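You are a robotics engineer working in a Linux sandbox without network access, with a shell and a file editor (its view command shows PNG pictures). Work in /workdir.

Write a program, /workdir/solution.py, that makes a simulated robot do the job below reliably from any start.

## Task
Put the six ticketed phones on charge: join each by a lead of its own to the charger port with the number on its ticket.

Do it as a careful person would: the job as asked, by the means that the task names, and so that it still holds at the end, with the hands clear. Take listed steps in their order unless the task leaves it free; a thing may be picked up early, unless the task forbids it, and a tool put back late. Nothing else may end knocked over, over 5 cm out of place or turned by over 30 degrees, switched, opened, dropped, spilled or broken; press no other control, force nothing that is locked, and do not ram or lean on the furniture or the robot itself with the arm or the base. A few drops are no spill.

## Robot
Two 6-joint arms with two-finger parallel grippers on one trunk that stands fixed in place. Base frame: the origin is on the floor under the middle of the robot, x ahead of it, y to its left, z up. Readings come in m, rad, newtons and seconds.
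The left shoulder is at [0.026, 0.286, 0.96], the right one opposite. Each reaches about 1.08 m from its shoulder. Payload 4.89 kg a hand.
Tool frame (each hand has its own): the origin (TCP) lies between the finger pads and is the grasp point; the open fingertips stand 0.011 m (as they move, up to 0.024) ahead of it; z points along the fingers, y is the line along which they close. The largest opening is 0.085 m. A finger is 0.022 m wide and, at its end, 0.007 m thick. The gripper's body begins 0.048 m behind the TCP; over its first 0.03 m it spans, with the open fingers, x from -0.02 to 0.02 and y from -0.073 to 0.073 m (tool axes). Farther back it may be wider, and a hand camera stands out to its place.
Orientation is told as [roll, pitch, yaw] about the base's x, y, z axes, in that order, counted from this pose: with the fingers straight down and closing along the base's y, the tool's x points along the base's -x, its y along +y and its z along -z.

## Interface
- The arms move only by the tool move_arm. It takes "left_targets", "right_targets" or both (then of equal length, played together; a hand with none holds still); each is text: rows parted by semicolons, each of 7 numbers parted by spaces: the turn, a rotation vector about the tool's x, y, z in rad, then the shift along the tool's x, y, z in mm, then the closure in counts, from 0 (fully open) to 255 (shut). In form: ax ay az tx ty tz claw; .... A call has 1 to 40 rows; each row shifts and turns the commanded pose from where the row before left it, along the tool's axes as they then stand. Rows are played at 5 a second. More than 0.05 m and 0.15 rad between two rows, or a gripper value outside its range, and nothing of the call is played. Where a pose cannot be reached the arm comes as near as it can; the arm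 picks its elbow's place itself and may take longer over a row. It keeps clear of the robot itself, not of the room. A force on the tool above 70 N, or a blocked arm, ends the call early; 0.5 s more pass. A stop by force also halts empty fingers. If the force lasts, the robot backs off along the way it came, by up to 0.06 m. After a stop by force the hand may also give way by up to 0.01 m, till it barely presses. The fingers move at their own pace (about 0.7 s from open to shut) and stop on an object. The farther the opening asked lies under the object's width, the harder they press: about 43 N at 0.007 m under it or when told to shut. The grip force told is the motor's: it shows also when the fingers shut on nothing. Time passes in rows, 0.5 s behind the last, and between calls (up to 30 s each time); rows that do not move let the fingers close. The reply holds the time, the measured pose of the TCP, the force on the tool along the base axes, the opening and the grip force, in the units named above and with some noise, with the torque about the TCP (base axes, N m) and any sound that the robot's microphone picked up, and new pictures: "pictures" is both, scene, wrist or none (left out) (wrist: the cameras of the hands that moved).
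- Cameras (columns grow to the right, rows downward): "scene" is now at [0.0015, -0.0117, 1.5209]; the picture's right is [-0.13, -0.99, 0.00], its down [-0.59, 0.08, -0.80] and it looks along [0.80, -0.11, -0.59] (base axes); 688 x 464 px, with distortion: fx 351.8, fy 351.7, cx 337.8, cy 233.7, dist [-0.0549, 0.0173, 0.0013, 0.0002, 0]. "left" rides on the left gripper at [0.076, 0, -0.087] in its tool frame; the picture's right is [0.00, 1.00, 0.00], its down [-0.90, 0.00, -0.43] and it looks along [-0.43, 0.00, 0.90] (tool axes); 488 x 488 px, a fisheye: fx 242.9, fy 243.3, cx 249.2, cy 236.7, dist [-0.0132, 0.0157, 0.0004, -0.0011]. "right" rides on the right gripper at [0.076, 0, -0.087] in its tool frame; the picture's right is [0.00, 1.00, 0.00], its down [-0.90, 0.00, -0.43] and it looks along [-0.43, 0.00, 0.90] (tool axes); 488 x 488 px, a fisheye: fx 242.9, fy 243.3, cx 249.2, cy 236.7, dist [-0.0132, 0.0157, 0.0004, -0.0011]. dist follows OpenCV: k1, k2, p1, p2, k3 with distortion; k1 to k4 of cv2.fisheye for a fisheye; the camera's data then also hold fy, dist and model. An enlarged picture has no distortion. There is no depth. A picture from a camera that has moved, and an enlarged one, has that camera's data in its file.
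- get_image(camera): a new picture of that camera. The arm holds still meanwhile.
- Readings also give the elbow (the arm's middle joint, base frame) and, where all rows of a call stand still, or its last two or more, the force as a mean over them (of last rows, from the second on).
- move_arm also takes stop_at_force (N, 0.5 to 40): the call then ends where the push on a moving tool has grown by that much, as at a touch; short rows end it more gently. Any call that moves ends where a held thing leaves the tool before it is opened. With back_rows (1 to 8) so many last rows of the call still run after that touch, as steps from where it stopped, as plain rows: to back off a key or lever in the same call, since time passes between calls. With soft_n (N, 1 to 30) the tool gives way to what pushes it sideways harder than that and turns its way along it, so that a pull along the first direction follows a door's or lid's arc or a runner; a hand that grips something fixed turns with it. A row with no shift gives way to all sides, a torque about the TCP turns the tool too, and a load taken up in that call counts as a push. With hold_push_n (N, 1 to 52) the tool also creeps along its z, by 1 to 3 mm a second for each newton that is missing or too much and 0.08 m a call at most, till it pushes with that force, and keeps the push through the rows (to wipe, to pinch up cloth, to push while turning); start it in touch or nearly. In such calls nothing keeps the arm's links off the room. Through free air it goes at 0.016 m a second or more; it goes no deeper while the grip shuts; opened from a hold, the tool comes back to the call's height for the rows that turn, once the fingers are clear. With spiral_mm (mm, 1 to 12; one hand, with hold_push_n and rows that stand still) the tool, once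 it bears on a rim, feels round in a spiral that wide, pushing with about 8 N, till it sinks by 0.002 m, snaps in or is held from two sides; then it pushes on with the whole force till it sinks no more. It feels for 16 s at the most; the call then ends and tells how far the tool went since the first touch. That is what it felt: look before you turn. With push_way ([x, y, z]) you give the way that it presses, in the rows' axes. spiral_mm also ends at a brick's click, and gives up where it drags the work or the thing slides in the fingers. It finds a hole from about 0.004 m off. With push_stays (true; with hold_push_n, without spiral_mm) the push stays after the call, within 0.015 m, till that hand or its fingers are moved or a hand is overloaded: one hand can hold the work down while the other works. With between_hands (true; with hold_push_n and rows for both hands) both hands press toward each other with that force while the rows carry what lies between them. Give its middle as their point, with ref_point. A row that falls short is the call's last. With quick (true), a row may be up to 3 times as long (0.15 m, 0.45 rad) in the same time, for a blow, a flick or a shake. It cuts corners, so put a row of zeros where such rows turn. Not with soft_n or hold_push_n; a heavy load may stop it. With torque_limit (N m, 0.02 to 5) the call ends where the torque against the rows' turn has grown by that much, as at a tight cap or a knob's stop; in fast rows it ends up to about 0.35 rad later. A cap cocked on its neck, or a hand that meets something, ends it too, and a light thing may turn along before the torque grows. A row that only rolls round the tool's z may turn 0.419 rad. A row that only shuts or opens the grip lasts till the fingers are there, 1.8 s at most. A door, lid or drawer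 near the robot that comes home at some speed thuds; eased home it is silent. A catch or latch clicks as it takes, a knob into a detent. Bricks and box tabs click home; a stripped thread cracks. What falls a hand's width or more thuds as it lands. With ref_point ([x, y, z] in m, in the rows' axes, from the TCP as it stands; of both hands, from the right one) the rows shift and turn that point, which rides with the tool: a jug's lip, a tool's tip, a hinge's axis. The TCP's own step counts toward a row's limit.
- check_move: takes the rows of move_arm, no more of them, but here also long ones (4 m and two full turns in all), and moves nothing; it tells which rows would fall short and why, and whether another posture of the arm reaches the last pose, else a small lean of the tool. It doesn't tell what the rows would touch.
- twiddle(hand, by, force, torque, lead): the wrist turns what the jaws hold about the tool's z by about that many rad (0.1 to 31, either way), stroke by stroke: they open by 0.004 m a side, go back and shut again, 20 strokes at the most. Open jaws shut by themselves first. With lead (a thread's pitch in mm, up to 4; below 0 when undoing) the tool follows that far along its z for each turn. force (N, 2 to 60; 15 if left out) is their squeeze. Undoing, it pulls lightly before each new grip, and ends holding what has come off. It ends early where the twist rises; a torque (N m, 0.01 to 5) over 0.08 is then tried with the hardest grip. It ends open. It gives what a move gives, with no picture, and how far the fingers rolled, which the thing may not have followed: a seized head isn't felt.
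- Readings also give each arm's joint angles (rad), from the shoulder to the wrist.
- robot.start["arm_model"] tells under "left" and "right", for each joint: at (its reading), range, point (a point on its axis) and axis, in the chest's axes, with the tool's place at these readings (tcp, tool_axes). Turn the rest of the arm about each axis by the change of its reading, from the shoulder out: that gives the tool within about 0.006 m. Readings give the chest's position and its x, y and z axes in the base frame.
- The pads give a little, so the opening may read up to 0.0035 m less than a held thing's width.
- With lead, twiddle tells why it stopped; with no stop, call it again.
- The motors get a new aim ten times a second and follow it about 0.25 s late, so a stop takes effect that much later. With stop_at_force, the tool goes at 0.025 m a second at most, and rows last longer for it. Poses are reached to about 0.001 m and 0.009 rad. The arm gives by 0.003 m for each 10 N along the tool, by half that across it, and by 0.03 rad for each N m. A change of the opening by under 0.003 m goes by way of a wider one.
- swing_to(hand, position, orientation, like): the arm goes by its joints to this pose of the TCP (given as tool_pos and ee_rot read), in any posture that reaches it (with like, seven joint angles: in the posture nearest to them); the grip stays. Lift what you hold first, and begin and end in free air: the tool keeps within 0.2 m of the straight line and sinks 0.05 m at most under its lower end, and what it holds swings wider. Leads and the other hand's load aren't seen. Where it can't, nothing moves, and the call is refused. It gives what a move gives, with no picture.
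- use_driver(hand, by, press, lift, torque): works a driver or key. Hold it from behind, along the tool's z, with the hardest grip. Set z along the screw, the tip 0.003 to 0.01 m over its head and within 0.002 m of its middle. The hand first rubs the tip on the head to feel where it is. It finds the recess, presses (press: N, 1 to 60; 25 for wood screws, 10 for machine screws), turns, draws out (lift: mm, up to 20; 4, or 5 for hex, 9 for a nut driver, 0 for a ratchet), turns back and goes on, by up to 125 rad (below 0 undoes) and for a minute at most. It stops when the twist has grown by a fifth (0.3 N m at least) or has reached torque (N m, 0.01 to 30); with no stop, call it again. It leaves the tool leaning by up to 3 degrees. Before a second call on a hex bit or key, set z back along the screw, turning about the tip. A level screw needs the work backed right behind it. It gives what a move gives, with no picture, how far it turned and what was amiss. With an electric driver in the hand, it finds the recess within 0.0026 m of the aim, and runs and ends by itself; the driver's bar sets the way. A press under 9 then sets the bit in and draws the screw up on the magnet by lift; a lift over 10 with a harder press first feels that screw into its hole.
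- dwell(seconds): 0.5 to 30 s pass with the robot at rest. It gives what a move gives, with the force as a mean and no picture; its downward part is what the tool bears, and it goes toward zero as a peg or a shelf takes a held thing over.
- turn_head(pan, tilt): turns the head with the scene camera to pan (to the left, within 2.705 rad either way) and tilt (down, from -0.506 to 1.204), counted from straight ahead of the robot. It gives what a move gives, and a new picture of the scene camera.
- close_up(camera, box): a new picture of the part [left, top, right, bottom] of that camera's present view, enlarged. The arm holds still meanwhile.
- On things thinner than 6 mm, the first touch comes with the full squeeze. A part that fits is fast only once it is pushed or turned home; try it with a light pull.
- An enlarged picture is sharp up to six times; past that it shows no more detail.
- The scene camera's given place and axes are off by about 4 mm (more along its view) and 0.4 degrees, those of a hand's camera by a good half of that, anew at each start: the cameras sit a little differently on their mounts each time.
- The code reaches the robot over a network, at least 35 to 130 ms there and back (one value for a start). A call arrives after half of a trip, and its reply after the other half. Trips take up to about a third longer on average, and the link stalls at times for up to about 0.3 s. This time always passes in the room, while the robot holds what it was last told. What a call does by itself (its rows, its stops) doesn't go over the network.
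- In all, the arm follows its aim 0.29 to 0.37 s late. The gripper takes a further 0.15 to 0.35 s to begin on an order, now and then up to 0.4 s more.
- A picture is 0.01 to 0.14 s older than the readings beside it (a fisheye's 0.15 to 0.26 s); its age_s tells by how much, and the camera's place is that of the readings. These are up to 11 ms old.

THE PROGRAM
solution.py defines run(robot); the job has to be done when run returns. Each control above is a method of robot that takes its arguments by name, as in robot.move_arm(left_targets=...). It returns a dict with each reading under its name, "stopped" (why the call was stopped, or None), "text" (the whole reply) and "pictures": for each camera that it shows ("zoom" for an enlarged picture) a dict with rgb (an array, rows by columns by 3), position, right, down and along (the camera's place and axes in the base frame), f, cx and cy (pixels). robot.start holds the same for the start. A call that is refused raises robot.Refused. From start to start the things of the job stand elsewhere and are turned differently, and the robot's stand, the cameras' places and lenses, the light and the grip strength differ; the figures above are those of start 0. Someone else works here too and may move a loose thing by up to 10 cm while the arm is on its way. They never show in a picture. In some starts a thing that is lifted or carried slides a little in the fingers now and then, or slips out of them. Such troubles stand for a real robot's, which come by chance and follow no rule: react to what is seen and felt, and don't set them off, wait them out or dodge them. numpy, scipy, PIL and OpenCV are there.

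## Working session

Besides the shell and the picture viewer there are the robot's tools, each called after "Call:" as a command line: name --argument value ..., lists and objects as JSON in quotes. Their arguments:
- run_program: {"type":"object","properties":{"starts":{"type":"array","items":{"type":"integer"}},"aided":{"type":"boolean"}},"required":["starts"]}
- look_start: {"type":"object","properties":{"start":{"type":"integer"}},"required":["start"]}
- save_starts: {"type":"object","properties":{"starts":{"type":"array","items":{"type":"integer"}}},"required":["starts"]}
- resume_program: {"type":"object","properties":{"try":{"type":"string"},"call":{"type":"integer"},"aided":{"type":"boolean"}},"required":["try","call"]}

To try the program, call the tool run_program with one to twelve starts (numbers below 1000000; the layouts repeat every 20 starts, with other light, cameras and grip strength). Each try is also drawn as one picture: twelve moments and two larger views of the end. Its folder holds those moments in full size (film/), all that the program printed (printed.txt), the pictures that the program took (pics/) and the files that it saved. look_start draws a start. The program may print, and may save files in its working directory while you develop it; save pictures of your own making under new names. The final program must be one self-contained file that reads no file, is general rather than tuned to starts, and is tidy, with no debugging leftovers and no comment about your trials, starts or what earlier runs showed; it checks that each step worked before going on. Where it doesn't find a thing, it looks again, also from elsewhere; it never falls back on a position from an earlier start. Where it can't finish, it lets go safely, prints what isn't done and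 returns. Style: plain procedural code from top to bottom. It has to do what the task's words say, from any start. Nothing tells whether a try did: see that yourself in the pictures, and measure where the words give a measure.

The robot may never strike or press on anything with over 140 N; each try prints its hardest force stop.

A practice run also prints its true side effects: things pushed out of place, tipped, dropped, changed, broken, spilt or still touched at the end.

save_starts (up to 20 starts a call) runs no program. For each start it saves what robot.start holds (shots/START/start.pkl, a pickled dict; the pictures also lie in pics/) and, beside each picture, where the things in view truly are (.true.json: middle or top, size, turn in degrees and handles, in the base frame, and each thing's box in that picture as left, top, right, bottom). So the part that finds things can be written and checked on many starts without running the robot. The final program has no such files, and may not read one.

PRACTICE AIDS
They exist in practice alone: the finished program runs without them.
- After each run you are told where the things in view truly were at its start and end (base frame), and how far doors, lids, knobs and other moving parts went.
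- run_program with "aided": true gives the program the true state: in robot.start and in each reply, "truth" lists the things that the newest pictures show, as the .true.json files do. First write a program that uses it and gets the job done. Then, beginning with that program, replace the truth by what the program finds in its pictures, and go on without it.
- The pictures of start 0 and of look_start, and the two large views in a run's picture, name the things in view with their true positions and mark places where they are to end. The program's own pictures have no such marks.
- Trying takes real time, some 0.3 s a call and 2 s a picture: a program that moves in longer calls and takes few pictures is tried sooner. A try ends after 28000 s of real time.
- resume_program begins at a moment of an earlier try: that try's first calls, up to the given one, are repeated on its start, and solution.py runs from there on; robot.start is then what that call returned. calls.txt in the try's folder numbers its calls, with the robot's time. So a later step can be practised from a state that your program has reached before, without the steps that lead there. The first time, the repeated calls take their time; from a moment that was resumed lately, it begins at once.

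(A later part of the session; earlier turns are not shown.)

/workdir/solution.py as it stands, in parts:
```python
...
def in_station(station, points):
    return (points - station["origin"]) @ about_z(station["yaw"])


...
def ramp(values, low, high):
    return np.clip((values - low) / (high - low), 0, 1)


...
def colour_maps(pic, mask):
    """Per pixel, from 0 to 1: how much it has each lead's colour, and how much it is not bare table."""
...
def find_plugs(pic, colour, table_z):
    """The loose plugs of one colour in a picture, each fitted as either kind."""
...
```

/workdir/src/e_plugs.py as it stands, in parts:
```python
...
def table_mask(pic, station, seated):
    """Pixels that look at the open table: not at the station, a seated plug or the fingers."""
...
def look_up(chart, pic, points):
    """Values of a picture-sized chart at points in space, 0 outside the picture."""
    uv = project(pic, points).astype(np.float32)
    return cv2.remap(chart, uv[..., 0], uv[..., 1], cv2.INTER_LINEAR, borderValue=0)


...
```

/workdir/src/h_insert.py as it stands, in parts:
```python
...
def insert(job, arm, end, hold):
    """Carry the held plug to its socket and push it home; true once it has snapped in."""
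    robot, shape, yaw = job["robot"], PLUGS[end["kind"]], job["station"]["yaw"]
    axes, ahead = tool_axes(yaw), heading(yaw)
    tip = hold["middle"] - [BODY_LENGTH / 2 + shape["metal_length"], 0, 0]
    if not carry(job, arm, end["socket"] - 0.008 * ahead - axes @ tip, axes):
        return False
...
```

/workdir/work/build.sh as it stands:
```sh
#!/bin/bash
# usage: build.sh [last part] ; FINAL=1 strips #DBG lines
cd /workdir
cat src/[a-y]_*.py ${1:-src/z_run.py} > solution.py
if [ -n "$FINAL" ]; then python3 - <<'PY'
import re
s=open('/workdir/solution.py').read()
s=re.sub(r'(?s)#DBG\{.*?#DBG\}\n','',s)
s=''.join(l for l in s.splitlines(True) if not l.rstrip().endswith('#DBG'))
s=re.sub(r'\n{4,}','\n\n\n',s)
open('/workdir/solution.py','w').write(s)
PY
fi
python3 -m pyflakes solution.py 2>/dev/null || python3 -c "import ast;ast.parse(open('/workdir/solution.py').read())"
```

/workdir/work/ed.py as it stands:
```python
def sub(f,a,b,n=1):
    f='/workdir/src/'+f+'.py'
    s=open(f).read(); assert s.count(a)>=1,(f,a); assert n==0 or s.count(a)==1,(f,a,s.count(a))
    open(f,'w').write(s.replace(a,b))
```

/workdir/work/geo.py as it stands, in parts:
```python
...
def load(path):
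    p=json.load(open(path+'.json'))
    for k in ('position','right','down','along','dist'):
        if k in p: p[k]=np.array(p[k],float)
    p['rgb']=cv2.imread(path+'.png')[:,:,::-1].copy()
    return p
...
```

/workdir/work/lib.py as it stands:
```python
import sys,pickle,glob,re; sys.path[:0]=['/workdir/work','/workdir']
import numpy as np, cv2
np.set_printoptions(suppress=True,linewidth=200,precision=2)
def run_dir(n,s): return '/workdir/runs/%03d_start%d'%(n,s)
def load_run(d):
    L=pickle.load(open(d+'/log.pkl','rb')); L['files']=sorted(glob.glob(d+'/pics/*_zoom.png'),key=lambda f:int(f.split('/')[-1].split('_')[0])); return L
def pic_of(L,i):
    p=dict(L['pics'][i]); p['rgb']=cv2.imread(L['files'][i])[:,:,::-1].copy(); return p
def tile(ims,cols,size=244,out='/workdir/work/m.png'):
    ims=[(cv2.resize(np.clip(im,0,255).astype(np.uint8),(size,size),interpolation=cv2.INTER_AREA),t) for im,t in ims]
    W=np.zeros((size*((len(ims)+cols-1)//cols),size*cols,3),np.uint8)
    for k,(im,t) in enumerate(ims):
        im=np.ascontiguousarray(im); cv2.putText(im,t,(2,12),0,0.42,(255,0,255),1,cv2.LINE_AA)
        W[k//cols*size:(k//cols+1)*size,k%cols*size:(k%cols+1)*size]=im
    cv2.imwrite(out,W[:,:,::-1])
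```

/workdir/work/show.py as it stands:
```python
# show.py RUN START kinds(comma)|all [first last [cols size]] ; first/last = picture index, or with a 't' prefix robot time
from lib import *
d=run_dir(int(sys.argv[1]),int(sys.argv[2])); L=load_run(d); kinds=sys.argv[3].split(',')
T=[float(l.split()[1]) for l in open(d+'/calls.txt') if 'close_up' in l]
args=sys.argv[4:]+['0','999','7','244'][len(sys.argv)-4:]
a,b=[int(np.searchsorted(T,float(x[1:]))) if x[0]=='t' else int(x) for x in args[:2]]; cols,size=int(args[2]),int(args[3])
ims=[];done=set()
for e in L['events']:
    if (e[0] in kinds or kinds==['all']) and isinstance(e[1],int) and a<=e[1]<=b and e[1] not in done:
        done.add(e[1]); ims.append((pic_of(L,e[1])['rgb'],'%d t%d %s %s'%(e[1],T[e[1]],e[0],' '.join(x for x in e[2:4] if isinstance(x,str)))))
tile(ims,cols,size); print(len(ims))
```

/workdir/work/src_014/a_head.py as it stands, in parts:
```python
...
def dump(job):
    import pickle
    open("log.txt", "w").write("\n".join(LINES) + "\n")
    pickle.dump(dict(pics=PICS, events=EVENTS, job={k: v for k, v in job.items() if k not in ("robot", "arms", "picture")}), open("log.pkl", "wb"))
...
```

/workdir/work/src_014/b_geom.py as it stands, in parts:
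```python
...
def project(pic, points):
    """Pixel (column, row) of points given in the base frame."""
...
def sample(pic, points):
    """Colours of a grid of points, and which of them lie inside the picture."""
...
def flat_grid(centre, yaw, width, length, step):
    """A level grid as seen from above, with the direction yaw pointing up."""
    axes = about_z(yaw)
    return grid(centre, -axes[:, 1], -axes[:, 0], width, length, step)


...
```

```bash
cd /workdir && python3 work/odd.py 14; cat runs/014_*/printed.txt | head
```

```text
== 104 t 875 grips 26 pushes 12 snaps 12
643 white s [-74 249 ] 0.99 s-83 l0 t0 c53 cov0 | o2.1 | 669 white L [-37 278] 1.48 s-10 l3 t1 c14 cov0 | 827 SEAT 95 red large 0.99 2.48 2.31 -3.82 | o5.6 | 855 SEAT 100 red small 0.99 1.84 2.19 -4.58 | o5.7
== 105 t 787 grips 28 pushes 13 snaps 12
210 grey L [-135 -120] 0.44 s-5 l4 t0 c19 cov0 | 332 green L [-165 -245] 0.47 s-32 l0 t0 c26 cov1 | 334 UNCOVER green large grey [-194.78 -235.54 1.8 ] -0.95 -6.82 | o1.5 | 403 green L [-165 -244] 0.63 s-5 l4 t0 c16 cov1 | 428 NEWSPOT grey small [ -38. -217.5 0. ] | 428 grey s [ -44 -189] 0.12 s-25 l1 t0 c22 cov0 | o6.0
== 106 t 751 grips 24 pushes 12 snaps 12
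97 white L [-123 168] 0.03 s-5 l4 t0 c17 cov0
== 107 t 740 grips 25 pushes 12 snaps 12
338 grey L [-117 -143] 0.31 s-65 l0 t0 c42 cov1 | 341 UNCOVER grey large blue [-176.99 -144.31 1.8 ] -0.32 3.93 | o1.7
== 108 t 795 grips 26 pushes 12 snaps 12

== 109 t 771 grips 26 pushes 12 snaps 12
319 white L [-110 211] -0.78 s-5 l4 t0 c18 cov0
== 110 t 746 grips 25 pushes 12 snaps 12

== 111 t 737 grips 24 pushes 12 snaps 12

== 128 t 859 grips 27 pushes 12 snaps 12
o0.0 | 449 NEWSPOT black large [-58. 101.3 0. ] | 449 black L [-21 91] 0.78 s-11 l1 t0 c15 cov0 | 836 SEAT 94 black small 0.95 -0.35 1.20 0.76 | o5.7
== 132 t 1049 grips 37 pushes 13 snaps 12
258 grey L [-97 -84] 0.59 s-5 l4 t0 c18 cov0 | 310 NEWSPOT grey large [ -80. -143.5 0. ] | 310 grey L [ -38 -173] -0.01 s-5 l4 t0 c17 cov0 | 392 NEWSPOT black small [-38. 99.3 0. ] | 392 black s [-37 154] -0.01 s-65 l0 t0 c42 cov0 | o2.3 | 510 NEWSPOT blue small [-46. -61.3 0. ] | 510 blue s [ -19 -133] 0.60 s-5 l4 t0 c14 cov0 | 534 grey s [ -62 -154] -0.11 s-41 l0 t0 c30 cov0 | o2.4 | 561 NEWSPOT blue small [-76. -49.3 0. ] | 561 blue s [-66 -84] 0.87 s-74 l0 t0 c46 cov0 | o3.0 | 786 grey L [ -40 -135] -0.35 s-25 l1 t0 c22 cov1 | o0.1 | 803 grey L [ -27 -127 ] -0.13 s-35 l0 t0 c27 cov1 | o2.8 | 845 NEWSPOT grey large [-100. -155.5 0. ] | 845 grey L [ -64 -132] -0.15 s-11 l1 t0 c15 cov0
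== 133 t 986 grips 33 pushes 12 snaps 12
260 grey L [-155 -54] 0.76 s-5 l4 t0 c17 cov0 | 331 blue L [-57 40] 0.90 s-5 l4 t0 c18 cov0 | 419 black s [-79 95] 0.52 s-5 l4 t0 c16 cov0 | 502 NEWSPOT black large [-44. 99.3 0. ] | 502 black L [-16 74] 0.85 s-14 l1 t0 c16 cov0 | o0.0 | 520 NEWSPOT black large [-46. 99.3 0. ] | 520 black L [-16 74] 0.85 s-23 l1 t0 c21 cov0 | 576 NEWSPOT grey large [ -80. -171.5 0. ] | 576 grey L [ -42 -160] -0.62 s3 l1 t0 c20 cov0 | 748 NEWSPOT grey small [ -74. -233.5 0. ] | 748 grey s [ -55 -205] -0.48 s-18 l1 t0 c18 cov0 | 762 NEWSPOT grey large [ -44. -153.5 0. ] | 762 grey L [ -38 -190] -0.56 s-25 l1 t0 c22 cov0 | o6.0
== 139 t 886 grips 31 pushes 12 snaps 12
260 grey L [-150 -59] 0.23 s-5 l4 t0 c17 cov0 | 267 STOP! | o0.0 | 278 white L [-115 240] -0.19 s-5 l4 t0 c16 cov0 | 335 blue s [-89 -64] -0.39 s-5 l4 t0 c18 cov0 | 360 blue L [ -25 -158] -0.31 s-89 l0 t0 c54 cov0 | o2.2 | 551 NEWSPOT blue large [-44. -99.3 0. ] | 551 blue L [-16 -72] -0.91 s-15 l1 t0 c17 cov0 | 564 NEWSPOT blue large [-46. -99.3 0. ] | 564 blue L [-16 -73] -0.91 s-23 l1 t0 c21 cov0 | o0.0 | 581 NEWSPOT blue large [-46. -99.3 0. ] | 581 blue L [-15 -72] -0.93 s-32 l0 t0 c26 cov0 | o2.9
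```

```bash
cd /workdir && awk '$1=="mv"{t=$3} t>=258 && t<=276' runs/014_start139/log.txt | cut -c1-230; grep -n -E '^ *[0-9]+ +26[4-9]\.' runs/014_start139/calls.txt | cut -c1-200; cd work; python3 show.py 14 139 all t255 t280 3 440
```

```text
  mv r 260.70 [-0.94 -0.2  -1.38] [-3.   -0.01  5.53] [0.1, 0.4, 0.3] 23.40 c23.0 g0.0  
GRIP grey large right [-150.59  -59.66] 0.23 s-5 l4 t0 c17 cov0
  mv r 262.20 [-1.44 -0.18 -0.5 ] [-4.   -2.    0.86] [-0.7, -0.4, 0.3] 23.40 c23.0 g0.1  
  mv r 264.20 [0.16 0.12 0.5 ] [-3.5   0.25  0.76] [0.5, 0.0, -0.1] 23.40 c23.0 g0.0  
  mv r 265.80 [ 1.36 -0.68  1.8 ] [-3.06  0.22  0.66] [0.6, -0.6, 1.0] 23.40 c23.0 g0.0 stopped in row 4 (right hand): the force on the tool changed by as much as was asked; the  
pinch [ 1.36 -0.68  1.8 ]
  mv r 267.20 [ 1.06 -0.58  2.4 ] [-3.06  0.22  0.66] [-0.6, -0.2, 1.4] 0.00 c0.0 g21.4 stopped in row 1 (right hand): the force on the tool passed its limit at 70 N (the reading 
opening 0.00 21.40
  mv r 268.40 [ 1.06 -0.59  0.1 ] [-3.06  0.22  0.66] [-0.1, 0.4, -0.2] 22.80 c23.0 g0.1  
  mv r 269.50 [ 0.99 -1.54  1.4 ] [-2.3   0.16  0.5 ] [0.0, 0.3, -0.6] 22.80 c23.0 g0.0  
  mv r 271.10 [-1.75 -2.76 -1.05] [-4.99  5.01 -2.21] [0.5, -0.7, 0.4] 22.80 c23.0 g0.0  
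PICK [('blue', 's', 44), ('grey', 'l', 23), ('white', 'l', 21)]
  mv r 275.70 [ 1.  -2.3 -1.7] [-6.99 -5.01  1.98] [0.2, 0.2, -0.3] 22.80 c23.0 g0.1  
148:148 264.2 s move_arm
149:149 265.8 s move_arm
150:150 267.2 s move_arm
151:151 268.4 s move_arm
152:152 269.5 s move_arm
5
```

View /workdir/work/m.png

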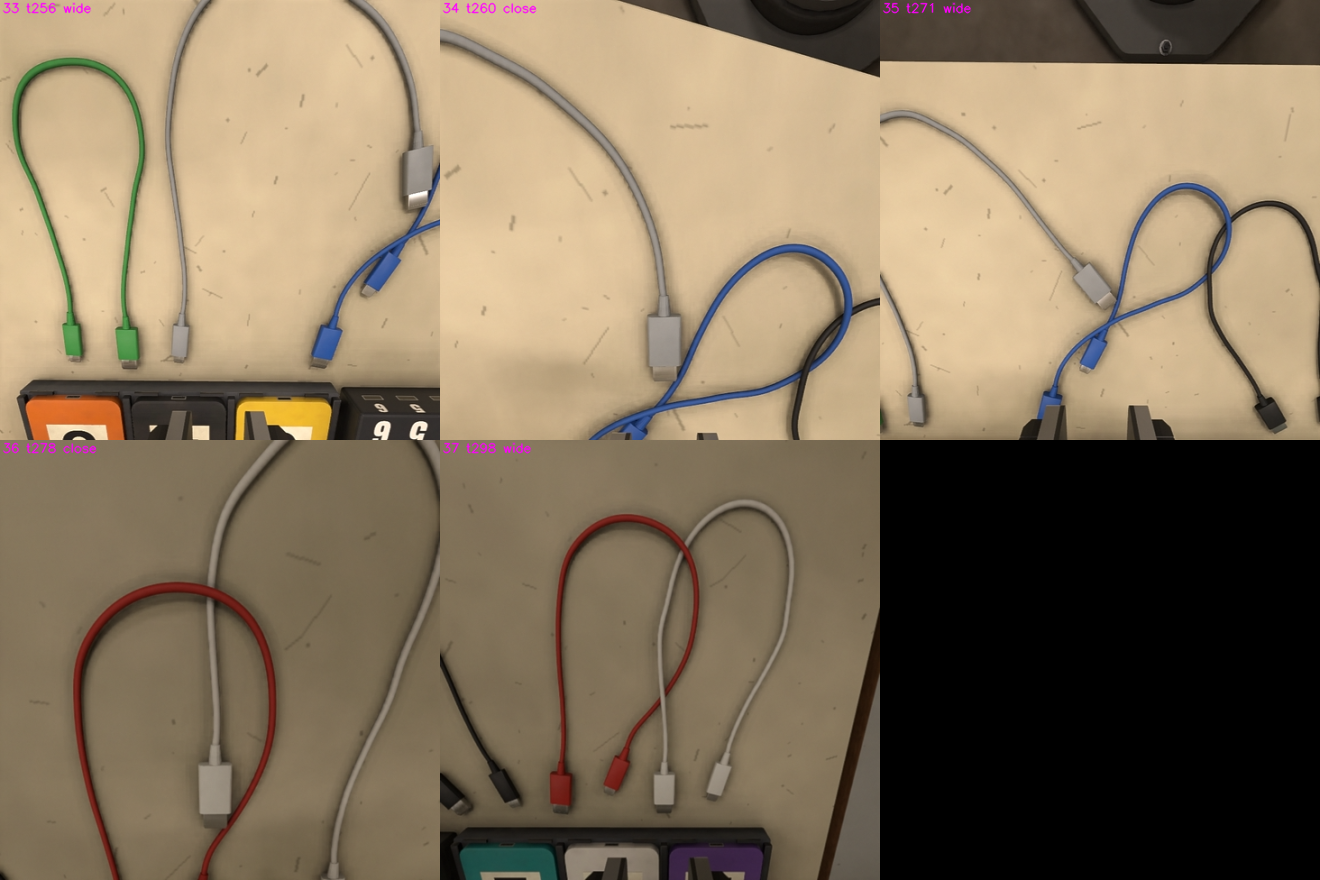

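```bash
cd /workdir && grep -H 'SEAT.*red small' runs/014_start108/log.txt runs/014_start128/log.txt; grep -H 'SEAT.*blue small' runs/014_start132/log.txt; cd work; cat > t13.py <<'EOF'
from lib import *
ims=[]
for run,s,c in ((14,108,'red small'),(14,132,'blue small'),(13,112,'blue small')):
    d=run_dir(run,s); L=load_run(d)
    idx=[int(l.split()[1]) for l in open(d+'/log.txt') if l.startswith('SEAT') and c in l]
    for i in (idx[0],idx[-1]):
        im=pic_of(L,i)['rgb']; h,w=im.shape[:2]
        ims.append((im,'%d %d'%(s,i)))
        ims.append((np.ascontiguousarray(im[int(h*.66):,int(w*.33):int(w*.67)]),'%d %d'%(s,i)))
tile(ims,4,340)
EOF
python3 t13.py
```

```text
runs/014_start108/log.txt:SEAT 61 red small 0.98 -0.85 0.00 0.76
runs/014_start108/log.txt:SEAT 93 red small 0.98 0.05 0.89 4.58
runs/014_start128/log.txt:SEAT 63 red small 0.97 -0.17 0.00 0.76
runs/014_start128/log.txt:SEAT 96 red small 0.98 0.04 0.21 1.53
runs/014_start132/log.txt:SEAT 71 blue small 0.93 -0.17 0.00 -1.53
runs/014_start132/log.txt:SEAT 115 blue small 0.94 0.23 0.39 3.06
```

View /workdir/work/m.png

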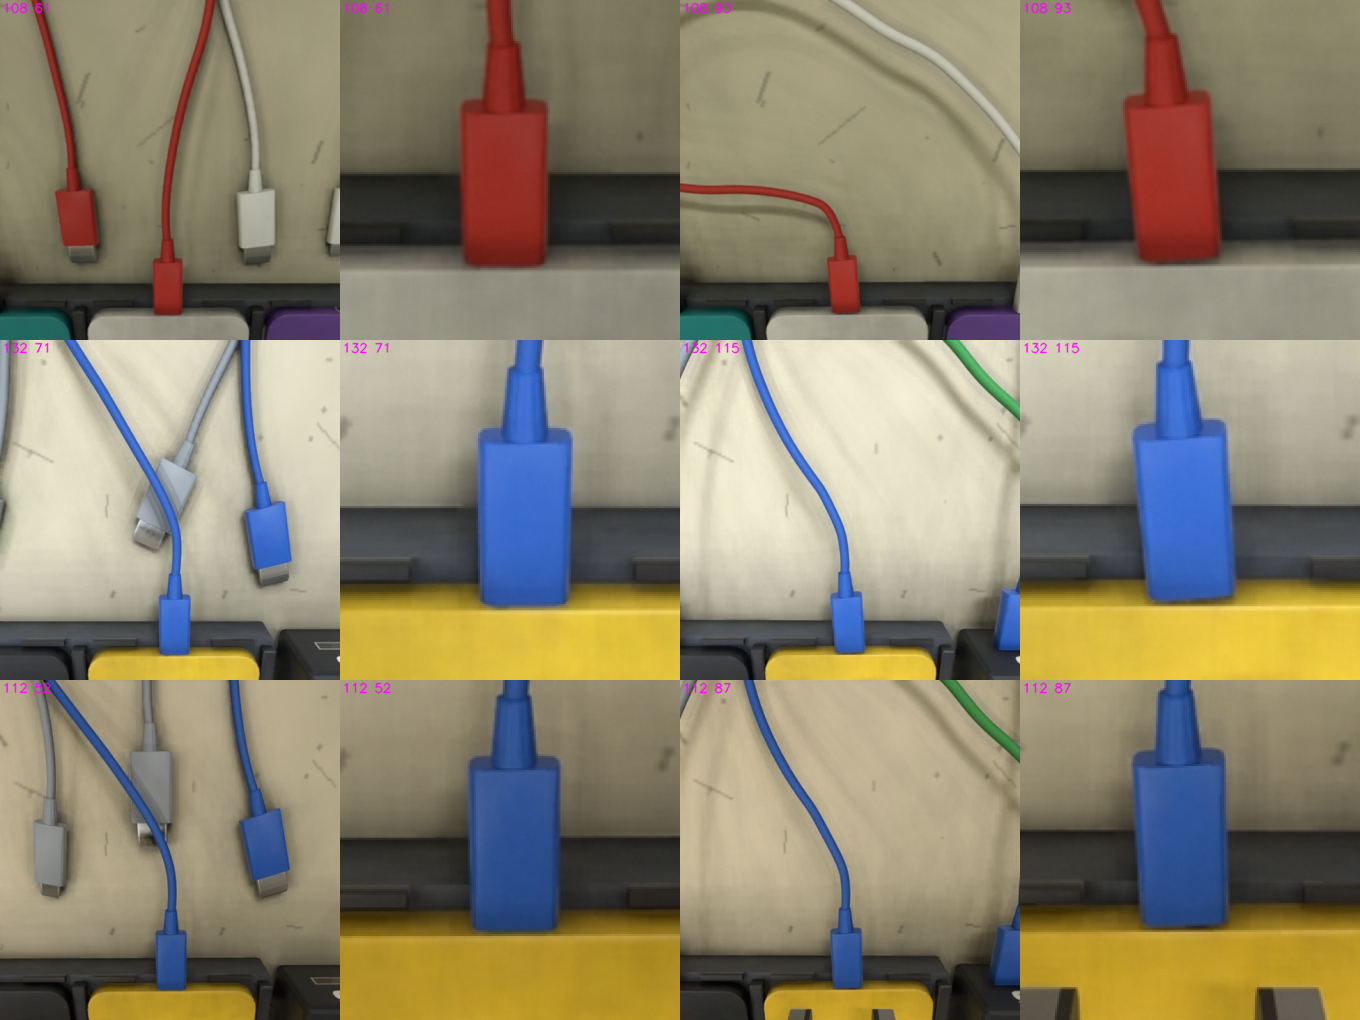

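```bash
cd /workdir && cat runs/01[0134]_*/log.txt | grep -o 'stopped in row [0-9]* ([a-z]* hand): .\{0,45\}' | sed 's/stopped in row [0-9]* ([a-z]* hand): //' | sort | uniq -c; cat runs/01[0134]_*/log.txt | grep -o "heard: [^']*" | sort | uniq -c; cd work; cat > t14.py <<'EOF'
from lib import *
import glob,pickle
for d in sorted(glob.glob('/workdir/runs/01[0134]_*')):
    E=pickle.load(open(d+'/log.pkl','rb'))['events']
    grips={}; last=None
    for l in open(d+'/log.txt'):
        pass
    first={}; closed=set(); out=[]
    kinds={e[1]:e[0] for e in E if e[0] in('wide','close')}
    touched=set()
    for e in E:
        if e[0]=='seen':
            k=(e[2],e[3]); c=e[4]['centre']
            if e[2] in touched: continue
            if k in first and np.linalg.norm(c-first[k][0])>0.02: out.append((e[1],first[k][1],k,int(1000*np.linalg.norm(c-first[k][0]))))
            first[k]=(c,e[1])
        if e[0]=='wide' and e[1]>0:
            touched|=closed
        if e[0]=='seen' and kinds.get(e[1])=='close': closed.add(e[2])
    if out: print(d[-12:],out)
EOF
python3 t14.py
```

```text
    452 the force on the tool changed by as much as w
      1 the force on the tool passed its limit at 70 
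      3 the held thing left the tool; the commanded p
      1 heard: pop
    576 heard: snap
      1 heard: thud
/010_start21 [(23, 16, ('black', 'large'), 20)]
/010_start33 [(29, 27, ('blue', 'large'), 63), (34, 31, ('blue', 'small'), 66)]
/011_start53 [(29, 27, ('blue', 'large'), 64), (35, 31, ('blue', 'small'), 65)]
013_start101 [(23, 16, ('black', 'large'), 21)]
014_start104 [(20, 17, ('white', 'small'), 62), (21, 20, ('white', 'small'), 63)]
014_start111 [(16, 15, ('black', 'small'), 58)]
014_start132 [(21, 15, ('grey', 'small'), 465), (27, 21, ('grey', 'small'), 464)]
014_start133 [(29, 27, ('blue', 'large'), 73), (35, 31, ('blue', 'small'), 63)]
```

```bash
cd /workdir && grep -H -B7 'held thing left' runs/01[0134]_*/log.txt | cut -c1-170 | sed 's/runs.//; s/.log.txt//' ; cd work; cat > t15.py <<'EOF'
from lib import *
import cv2,sys
sys.path.insert(0,'/workdir'); import solution as S
ims=[]
for run,s,idx in ((14,132,(21,)),(14,104,(17,20,21)),(14,111,(15,16))):
    d=run_dir(run,s); L=load_run(d)
    for i in idx:
        p=pic_of(L,i); im=p['rgb'].copy()
        for e in L['events']:
            if e[0]=='seen' and e[1]==i:
                u=S.project(p,e[4]['centre']).astype(int)
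                cv2.circle(im,tuple(int(x) for x in u),14,(255,0,255),2); cv2.putText(im,'%s %s %.2f'%(e[2],e[3][0],e[4]['score']),(int(u[0])-60,int(u[1])-20),0,0.7,(255,0,255),2)
        ims.append((im,'%d %d'%(s,i)))
tile(ims,3,450)
EOF
python3 t15.py
```

```text
010_start25-  mv r 665.60 [-0.49 -0.82 -0.32] [ 0.43 -3.6  -0.45] [0.3, 0.4, -0.3] 20.10  
010_start25-  mv r 667.80 [-0.99  0.01  1.51] [ 5.   -2.   -1.73] [0.5, 0.3, -0.3] 20.10  
010_start25-GRIP grey small right [ -34.21 -234.53] 0.48 s15 l1 t0 c47 cov0
010_start25-  mv r 669.80 [-0.25  0.69  1.98] [ 5.   -1.99  3.6 ] [-0.6, 0.8, -0.3] 20.10  
010_start25-  mv r 672.00 [-0.25 -0.11  0.18] [ 4.38 -1.74  3.15] [0.1, -0.6, -0.1] 20.10  
010_start25-  mv r 673.50 [-0.05 -0.01  4.48] [ 3.83 -1.52  2.76] [0.1, -0.1, 0.6] 20.10 stopped in row 4 (right hand): the force on the tool changed by as m
010_start25-pinch [-0.05 -0.01  4.48]
010_start25:  mv r 675.40 [0.86 0.1  0.8 ] [ 3.83 -1.52  2.76] [-0.5, 0.7, 0.3] 0.00 stopped in row 1 (right hand): the held thing left the tool; the command
--
011_start28-GRIP white large left [-33.69 245.93] 0.68 s-5 l1 t1 c0 cov0
011_start28-  mv l 678.90 [-0.02  1.16  0.81] [ 0.01 -5.    3.8 ] [-0.4, 0.0, 0.4] 23.10  
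011_start28-  mv l 681.10 [ 0.48 -0.44  1.31] [ 0.01 -3.37  3.32] [-0.5, -0.5, 0.5] 23.10  
011_start28-  mv l 682.60 [ 0.48 -0.24  0.31] [ 0.01 -2.95  2.91] [-0.1, 0.0, -0.7] 23.10  
011_start28-pinch [ 0.48 -0.24  0.31]
011_start28-  mv l 683.90 [ 0.42 -0.21  0.17] [-0.02 -2.58 -5.46] [-0.3, -0.4, -0.2] 15.90  
011_start28-opening 15.90 40.10
011_start28:  mv l 687.30 [ -1.19 177.4   -0.09] [  -1.51   -4.85 -603.21] [0.3, -0.9, 0.0] 0.00 stopped in row 5 (left hand): the held thing left the tool; 
--
011_start59-  mv r 178.20 [ 1.01  0.58 -0.33] [ 3.   -2.    1.23] [0.5, -0.1, -0.6] 16.00  
011_start59-  mv r 180.20 [-0.69  0.98 -0.89] [ 2.63 -1.75  1.07] [0.0, -0.5, -0.9] 16.00  
011_start59-  mv r 181.90 [0.3  1.06 0.01] [ 2.3   0.47 -0.06] [-0.5, 0.3, 0.8] 16.00 stopped in row 4 (right hand): the force on the tool changed by as much
011_start59-  mv r 183.60 [ 0.3   1.06 -0.1 ] [ 2.3   0.47 -0.06] [0.3, -0.1, -0.7] 25.80  
011_start59-  mv r 184.70 [-0.97 -0.31 -1.63] [ 1.72 -1.65 -0.04] [-0.3, -0.2, -0.9] 25.80  
011_start59-  mv r 186.40 [-0.24 -0.32  1.56] [ 3.   -2.    0.23] [0.2, -0.5, -0.8] 25.80  
011_start59-PICK [('blue', 's', 32), ('grey', 's', 77), ('grey', 'l', 143), ('white', 'l', 22), ('green', 's', 2), ('green', 'l', 106)]
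011_start59:  mv r 192.00 [ -6.97 117.45  60.8 ] [  -4.99    0.32 -128.53] [0.3, -0.5, -0.7] 17.60 stopped in row 4 (right hand): the held thing left the too
```

View /workdir/work/m.png

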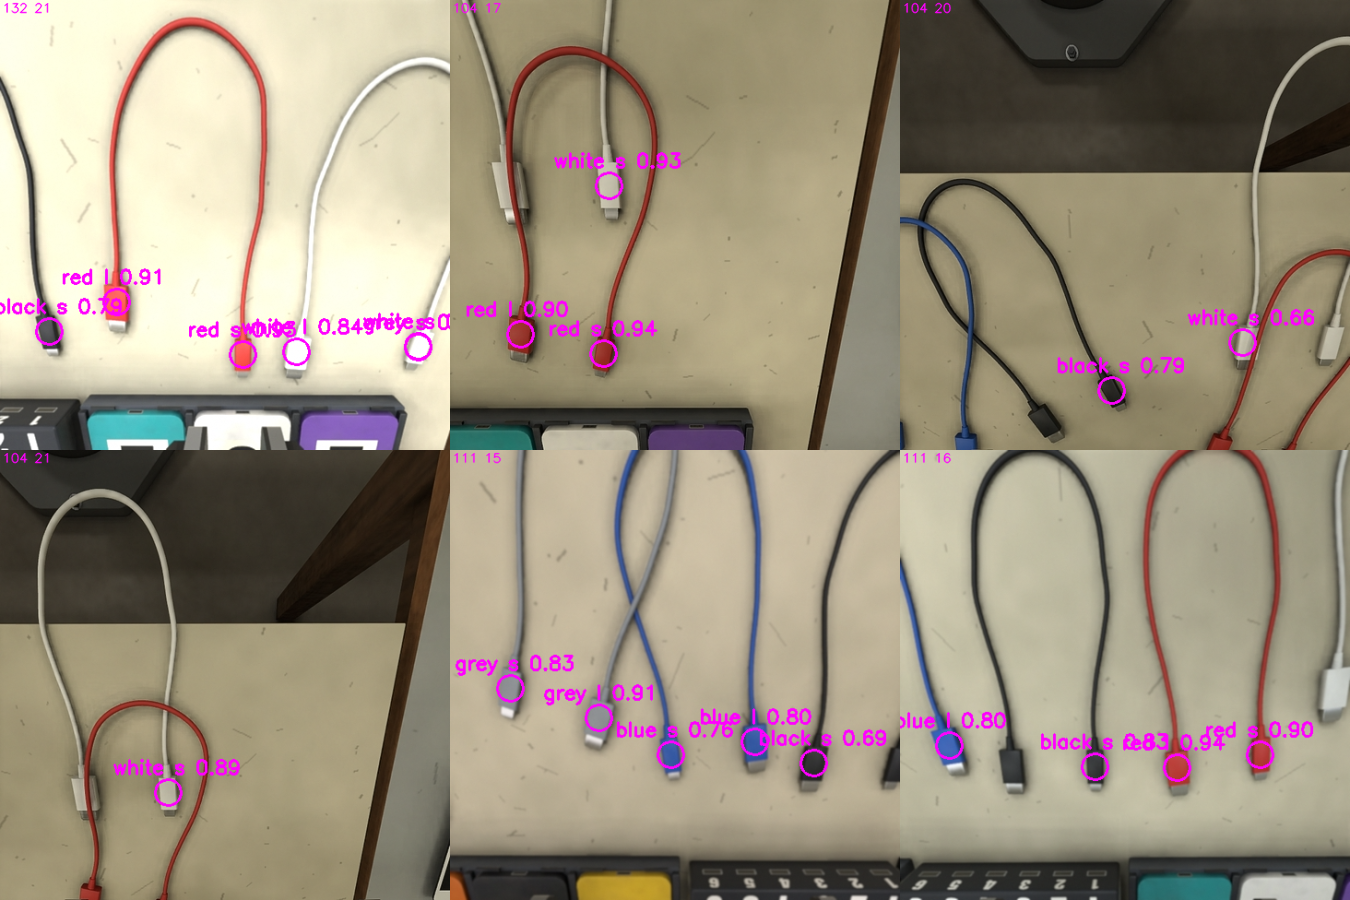

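```bash
cd /workdir/work && cat lib.py; cat > t16.py <<'EOF'
from lib import *
import cv2,sys,glob,pickle
sys.path.insert(0,'/workdir'); import solution as S
rows=[]
for d in sorted(glob.glob('/workdir/runs/01[0134]_*')):
    L=load_run(d); st=L['job']['station']
    info={e[1]:e for e in L['events'] if e[0] in('wide','close')}
    by={}
    for e in L['events']:
        if e[0]=='seen' and e[2] in('white','grey','black'): by.setdefault(e[1],[]).append(e)
    for i,es in by.items():
        if info[i][0]!='close' and i>24: continue
        p=pic_of(L,i)
        mask=S.table_mask(p,st,[])
        if mask.sum()<2000: continue
        logs=np.log(cv2.GaussianBlur(p['rgb'].astype(np.float32),(0,0),0.8)+10)
        for e in es:
            pl=e[4]
            pts=S.flat_grid(pl['centre']+[0,0,0.003],pl['yaw'],0.008,0.016,0.001)
            rgb,_=S.sample(p,pts); c=np.median(rgb.reshape(-1,3),0)
            pts=S.flat_grid(pl['centre'],pl['yaw'],0.06,0.06,0.002)
            rgb,seen=S.sample(p,pts); m=S.look_up(mask.astype(np.float32),p,pts)>0.5
            if m.sum()<20: continue
            t=np.median(rgb[m],0)
            rows.append((d[-12:],i,info[i][0],e[2],e[3],pl['score'],c,t))
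pickle.dump(rows,open('/tmp/rows.pkl','wb'))
EOF
time python3 t16.py; python3 - <<'EOF'
import pickle,numpy as np
R=pickle.load(open('/tmp/rows.pkl','rb'))
for view in('close','wide'):
  for col in('white','grey','black'):
    r=[x for x in R if x[3]==col and x[2]==view]
    l=np.array([np.log(x[6]+10).mean()-np.log(x[7]+10).mean() for x in r])
    print(view,col,len(r),np.percentile(l,[0,1,5,50,95,99,100]).round(2))
    o=np.argsort(l if col=='white' else -l)[:5]
    if col!='black':
      for k in o: print('    ',r[k][0],r[k][1],r[k][4],'%.2f l=%.2f'%(r[k][5],l[k]),r[k][6].round(),r[k][7].round())
EOF
```

```text
import sys,pickle,glob,re; sys.path[:0]=['/workdir/work','/workdir']
import numpy as np, cv2
np.set_printoptions(suppress=True,linewidth=200,precision=2)
def run_dir(n,s): return '/workdir/runs/%03d_start%d'%(n,s)
def load_run(d):
    L=pickle.load(open(d+'/log.pkl','rb')); L['files']=sorted(glob.glob(d+'/pics/*_zoom.png'),key=lambda f:int(f.split('/')[-1].split('_')[0])); return L
def pic_of(L,i):
    p=dict(L['pics'][i]); p['rgb']=cv2.imread(L['files'][i])[:,:,::-1].copy(); return p
def tile(ims,cols,size=244,out='/workdir/work/m.png'):
    ims=[(cv2.resize(np.clip(im,0,255).astype(np.uint8),(size,size),interpolation=cv2.INTER_AREA),t) for im,t in ims]
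    W=np.zeros((size*((len(ims)+cols-1)//cols),size*cols,3),np.uint8)
    for k,(im,t) in enumerate(ims):
        im=np.ascontiguousarray(im); cv2.putText(im,t,(2,12),0,0.42,(255,0,255),1,cv2.LINE_AA)
        W[k//cols*size:(k//cols+1)*size,k%cols*size:(k%cols+1)*size]=im
    cv2.imwrite(out,W[:,:,::-1])
close white 337 [0.14 0.16 0.19 0.28 0.37 0.38 0.39]
     014_start104 22 large 0.66 l=0.14 [185. 167. 151.] [164. 153. 120.]
     /010_start37 20 small 0.96 l=0.15 [255. 255. 255.] [243. 226. 189.]
     014_start132 18 large 0.93 l=0.15 [255. 255. 255.] [233. 224. 195.]
     014_start107 38 small 0.92 l=0.16 [236. 241. 243.] [213. 211. 187.]
     013_start103 18 small 0.90 l=0.16 [183. 175. 159.] [166. 152. 121.]
close grey 394 [-0.5  -0.25 -0.19 -0.08  0.02  0.07  0.08]
     /011_start52 112 small 0.74 l=0.08 [127. 133. 141.] [126. 126. 115.]
     /011_start52 141 small 0.78 l=0.07 [133. 139. 147.] [133. 134. 121.]
     /011_start52 138 small 0.79 l=0.07 [132. 138. 146.] [133. 133. 120.]
     /011_start52 144 small 0.78 l=0.07 [128. 134. 141.] [129. 129. 116.]
     /011_start52 132 small 0.79 l=0.07 [142. 149. 156.] [143. 143. 130.]
close black 398 [-1.28 -1.2  -1.17 -1.04 -0.88 -0.83 -0.13]
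wide white 348 [0.03 0.06 0.16 0.25 0.34 0.37 0.38]
     014_start132 17 small 0.61 l=0.03 [255. 255. 255.] [255. 255. 232.]
     014_start132 17 large 0.81 l=0.04 [255. 255. 255.] [254. 254. 224.]
     /010_start24 17 large 0.61 l=0.05 [237. 194. 182.] [216. 203. 166.]
     /010_start36 19 small 0.76 l=0.06 [255. 255. 255.] [254. 249. 218.]
     014_start132 23 large 0.77 l=0.06 [255. 255. 255.] [254. 248. 219.]
wide grey 149 [-0.36 -0.35 -0.19 -0.16 -0.06 -0.04  0.07]
     014_start132 21 small 0.54 l=0.07 [255. 255. 255.] [253. 244. 213.]
     /011_start46 14 large 0.73 l=-0.03 [135. 140. 139.] [156. 148. 127.]
     /010_start36 23 large 0.87 l=-0.04 [163. 168. 173.] [188. 179. 163.]
     013_start113 15 large 0.91 l=-0.04 [136. 138. 136.] [157. 147. 128.]
     014_start133 15 large 0.91 l=-0.05 [146. 152. 157.] [169. 162. 149.]
wide black 239 [-1.14 -1.12 -1.09 -0.99 -0.89 -0.82 -0.77]
real	1m33.731s
user	1m21.750s
sys	0m9.836s
```

```bash
cd /workdir/work && cat > t17.py <<'EOF'
from lib import *
import solution as S
for run,s,i in ((14,132,17),(14,132,21),(14,132,23),(10,36,19),(14,132,18)):
    L=load_run(run_dir(run,s)); st=L['job']['station']
    for gain in (1,1.04,1.08,1.12):
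        p=pic_of(L,i); p['rgb']=np.clip(p['rgb']*gain,0,255).astype(np.uint8)
        p['mask']=S.table_mask(p,st,[]); p['maps']=S.colour_maps(p,p['mask'])
        out=[]
        for c in ('white','grey','red'):
            for f in S.find_plugs(p,c,st['origin'][2]):
                out.append('%s y%d L%.2f s%.2f'%(c,1000*S.in_station(st,f['large']['centre'])[1],f['large']['score'],f['small']['score']))
        print(s,i,gain,' | '.join(out))
EOF
python3 t17.py; python3 - <<'EOF'
from ed import sub
sub('e_plugs','''    tint = np.hypot(red, blue)
    maps = {}''','''    light += 0.15 * ramp(pic["rgb"].min(2).astype(np.float32), 245, 254)  # burnt out: paler than it reads
    tint = np.hypot(red, blue)
    maps = {}''')
EOF
./build.sh; echo; python3 t17.py
```

```text
132 17 1 white y284 L0.81 s0.63 | white y345 L0.41 s0.61 | grey y413 L0.45 s0.49 | red y181 L0.59 s0.91
132 17 1.04 white y284 L0.79 s0.63 | white y405 L0.39 s0.41 | white y405 L0.39 s0.40 | grey y413 L0.45 s0.49 | red y181 L0.59 s0.91
132 17 1.08 white y284 L0.81 s0.62 | white y405 L0.41 s0.42 | grey y410 L0.45 s0.46 | red y181 L0.58 s0.90
132 17 1.12 white y284 L0.67 s0.52 | white y405 L0.41 s0.43 | red y186 L0.55 s0.90
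132 21 1 white y253 L0.84 s0.60 | white y341 L0.51 s0.80 | grey y345 L0.38 s0.54 | grey y253 L0.46 s0.32 | red y211 L0.61 s0.93 | red y123 L0.91 s0.68
132 21 1.04 white y253 L0.87 s0.61 | white y341 L0.46 s0.75 | grey y341 L0.41 s0.62 | grey y253 L0.45 s0.30 | red y211 L0.61 s0.93 | red y123 L0.91 s0.69
132 21 1.08 white y253 L0.84 s0.60 | white y345 L0.44 s0.64 | grey y345 L0.41 s0.63 | red y211 L0.61 s0.93 | red y123 L0.90 s0.69
132 21 1.12 white y253 L0.75 s0.56 | red y211 L0.61 s0.93 | red y123 L0.90 s0.69
132 23 1 white y253 L0.77 s0.56 | grey y253 L0.44 s0.30 | red y173 L0.94 s0.66 | red y215 L0.59 s0.92 | red y188 L0.36 s0.42
132 23 1.04 white y253 L0.75 s0.53 | grey y253 L0.44 s0.31 | red y173 L0.94 s0.66 | red y215 L0.59 s0.92 | red y188 L0.36 s0.42
132 23 1.08 white y253 L0.42 s0.32 | red y173 L0.94 s0.66 | red y215 L0.59 s0.92 | red y188 L0.36 s0.42
132 23 1.12 red y173 L0.94 s0.65 | red y215 L0.59 s0.92 | red y188 L0.36 s0.42
36 19 1 white y254 L0.88 s0.62 | white y332 L0.49 s0.76 | grey y406 L0.42 s0.48 | red y222 L0.60 s0.94 | red y165 L0.92 s0.68
36 19 1.04 white y254 L0.88 s0.63 | white y332 L0.53 s0.84 | grey y412 L0.47 s0.49 | red y222 L0.60 s0.94 | red y165 L0.92 s0.68
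36 19 1.08 white y254 L0.88 s0.63 | white y328 L0.51 s0.84 | white y405 L0.36 s0.41 | grey y412 L0.48 s0.43 | red y219 L0.61 s0.94 | red y165 L0.92 s0.68
36 19 1.12 white y254 L0.88 s0.63 | white y328 L0.50 s0.85 | white y406 L0.40 s0.41 | white y405 L0.39 s0.41 | grey y412 L0.49 s0.48 | red y219 L0.62 s0.93 | red y165 L0.92 s0.68
132 18 1 white y284 L0.93 s0.66 | white y341 L0.59 s0.92
132 18 1.04 white y284 L0.93 s0.66 | white y341 L0.59 s0.92
132 18 1.08 white y284 L0.92 s0.66 | white y341 L0.59 s0.91
132 18 1.12 white y284 L0.92 s0.68 | white y341 L0.58 s0.91 | grey y342 L0.34 s0.47

132 17 1 white y284 L0.89 s0.65 | white y341 L0.54 s0.85 | grey y413 L0.45 s0.49 | red y181 L0.59 s0.91
132 17 1.04 white y341 L0.57 s0.91 | white y284 L0.90 s0.66 | white y405 L0.39 s0.41 | white y405 L0.39 s0.40 | grey y413 L0.45 s0.49 | red y181 L0.59 s0.91
132 17 1.08 white y284 L0.90 s0.65 | white y405 L0.41 s0.42 | grey y410 L0.45 s0.46 | red y181 L0.58 s0.90
132 17 1.12 white y284 L0.80 s0.60 | white y405 L0.41 s0.43 | grey y418 L0.32 s0.40 | red y186 L0.54 s0.89
132 21 1 white y253 L0.89 s0.63 | white y341 L0.57 s0.89 | red y211 L0.61 s0.93 | red y123 L0.91 s0.68
132 21 1.04 white y341 L0.58 s0.91 | white y253 L0.91 s0.65 | red y211 L0.61 s0.93 | red y123 L0.91 s0.68
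132 21 1.08 white y253 L0.90 s0.65 | white y341 L0.54 s0.87 | red y211 L0.61 s0.93 | red y123 L0.90 s0.69
132 21 1.12 white y253 L0.85 s0.62 | red y211 L0.61 s0.93 | red y123 L0.90 s0.69
132 23 1 white y253 L0.84 s0.61 | red y173 L0.94 s0.66 | red y215 L0.59 s0.92 | red y188 L0.36 s0.42
132 23 1.04 white y253 L0.83 s0.58 | red y173 L0.94 s0.66 | red y215 L0.59 s0.92 | red y188 L0.36 s0.42
132 23 1.08 white y253 L0.55 s0.39 | red y173 L0.94 s0.66 | red y215 L0.59 s0.92 | red y188 L0.36 s0.42
132 23 1.12 red y173 L0.94 s0.65 | red y215 L0.59 s0.92 | red y188 L0.36 s0.42
36 19 1 white y332 L0.56 s0.89 | white y254 L0.88 s0.62 | grey y406 L0.42 s0.48 | red y222 L0.60 s0.94 | red y165 L0.92 s0.68
36 19 1.04 white y332 L0.57 s0.92 | white y254 L0.88 s0.63 | grey y412 L0.47 s0.49 | red y222 L0.60 s0.94 | red y165 L0.92 s0.68
36 19 1.08 white y328 L0.56 s0.92 | white y254 L0.89 s0.63 | white y405 L0.36 s0.41 | grey y412 L0.48 s0.43 | red y219 L0.61 s0.94 | red y165 L0.92 s0.68
36 19 1.12 white y254 L0.89 s0.63 | white y406 L0.40 s0.41 | white y405 L0.39 s0.41 | grey y412 L0.49 s0.48 | red y219 L0.62 s0.93 | red y165 L0.92 s0.68
132 18 1 white y284 L0.93 s0.66 | white y341 L0.59 s0.92
132 18 1.04 white y284 L0.93 s0.66 | white y341 L0.59 s0.92
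132 18 1.08 white y284 L0.93 s0.66 | white y341 L0.59 s0.92
132 18 1.12 white y284 L0.93 s0.68 | white y341 L0.59 s0.93
```

```bash
cd /workdir && work/build.sh && cp -r src work/src_015
```

```text
(no output)
```

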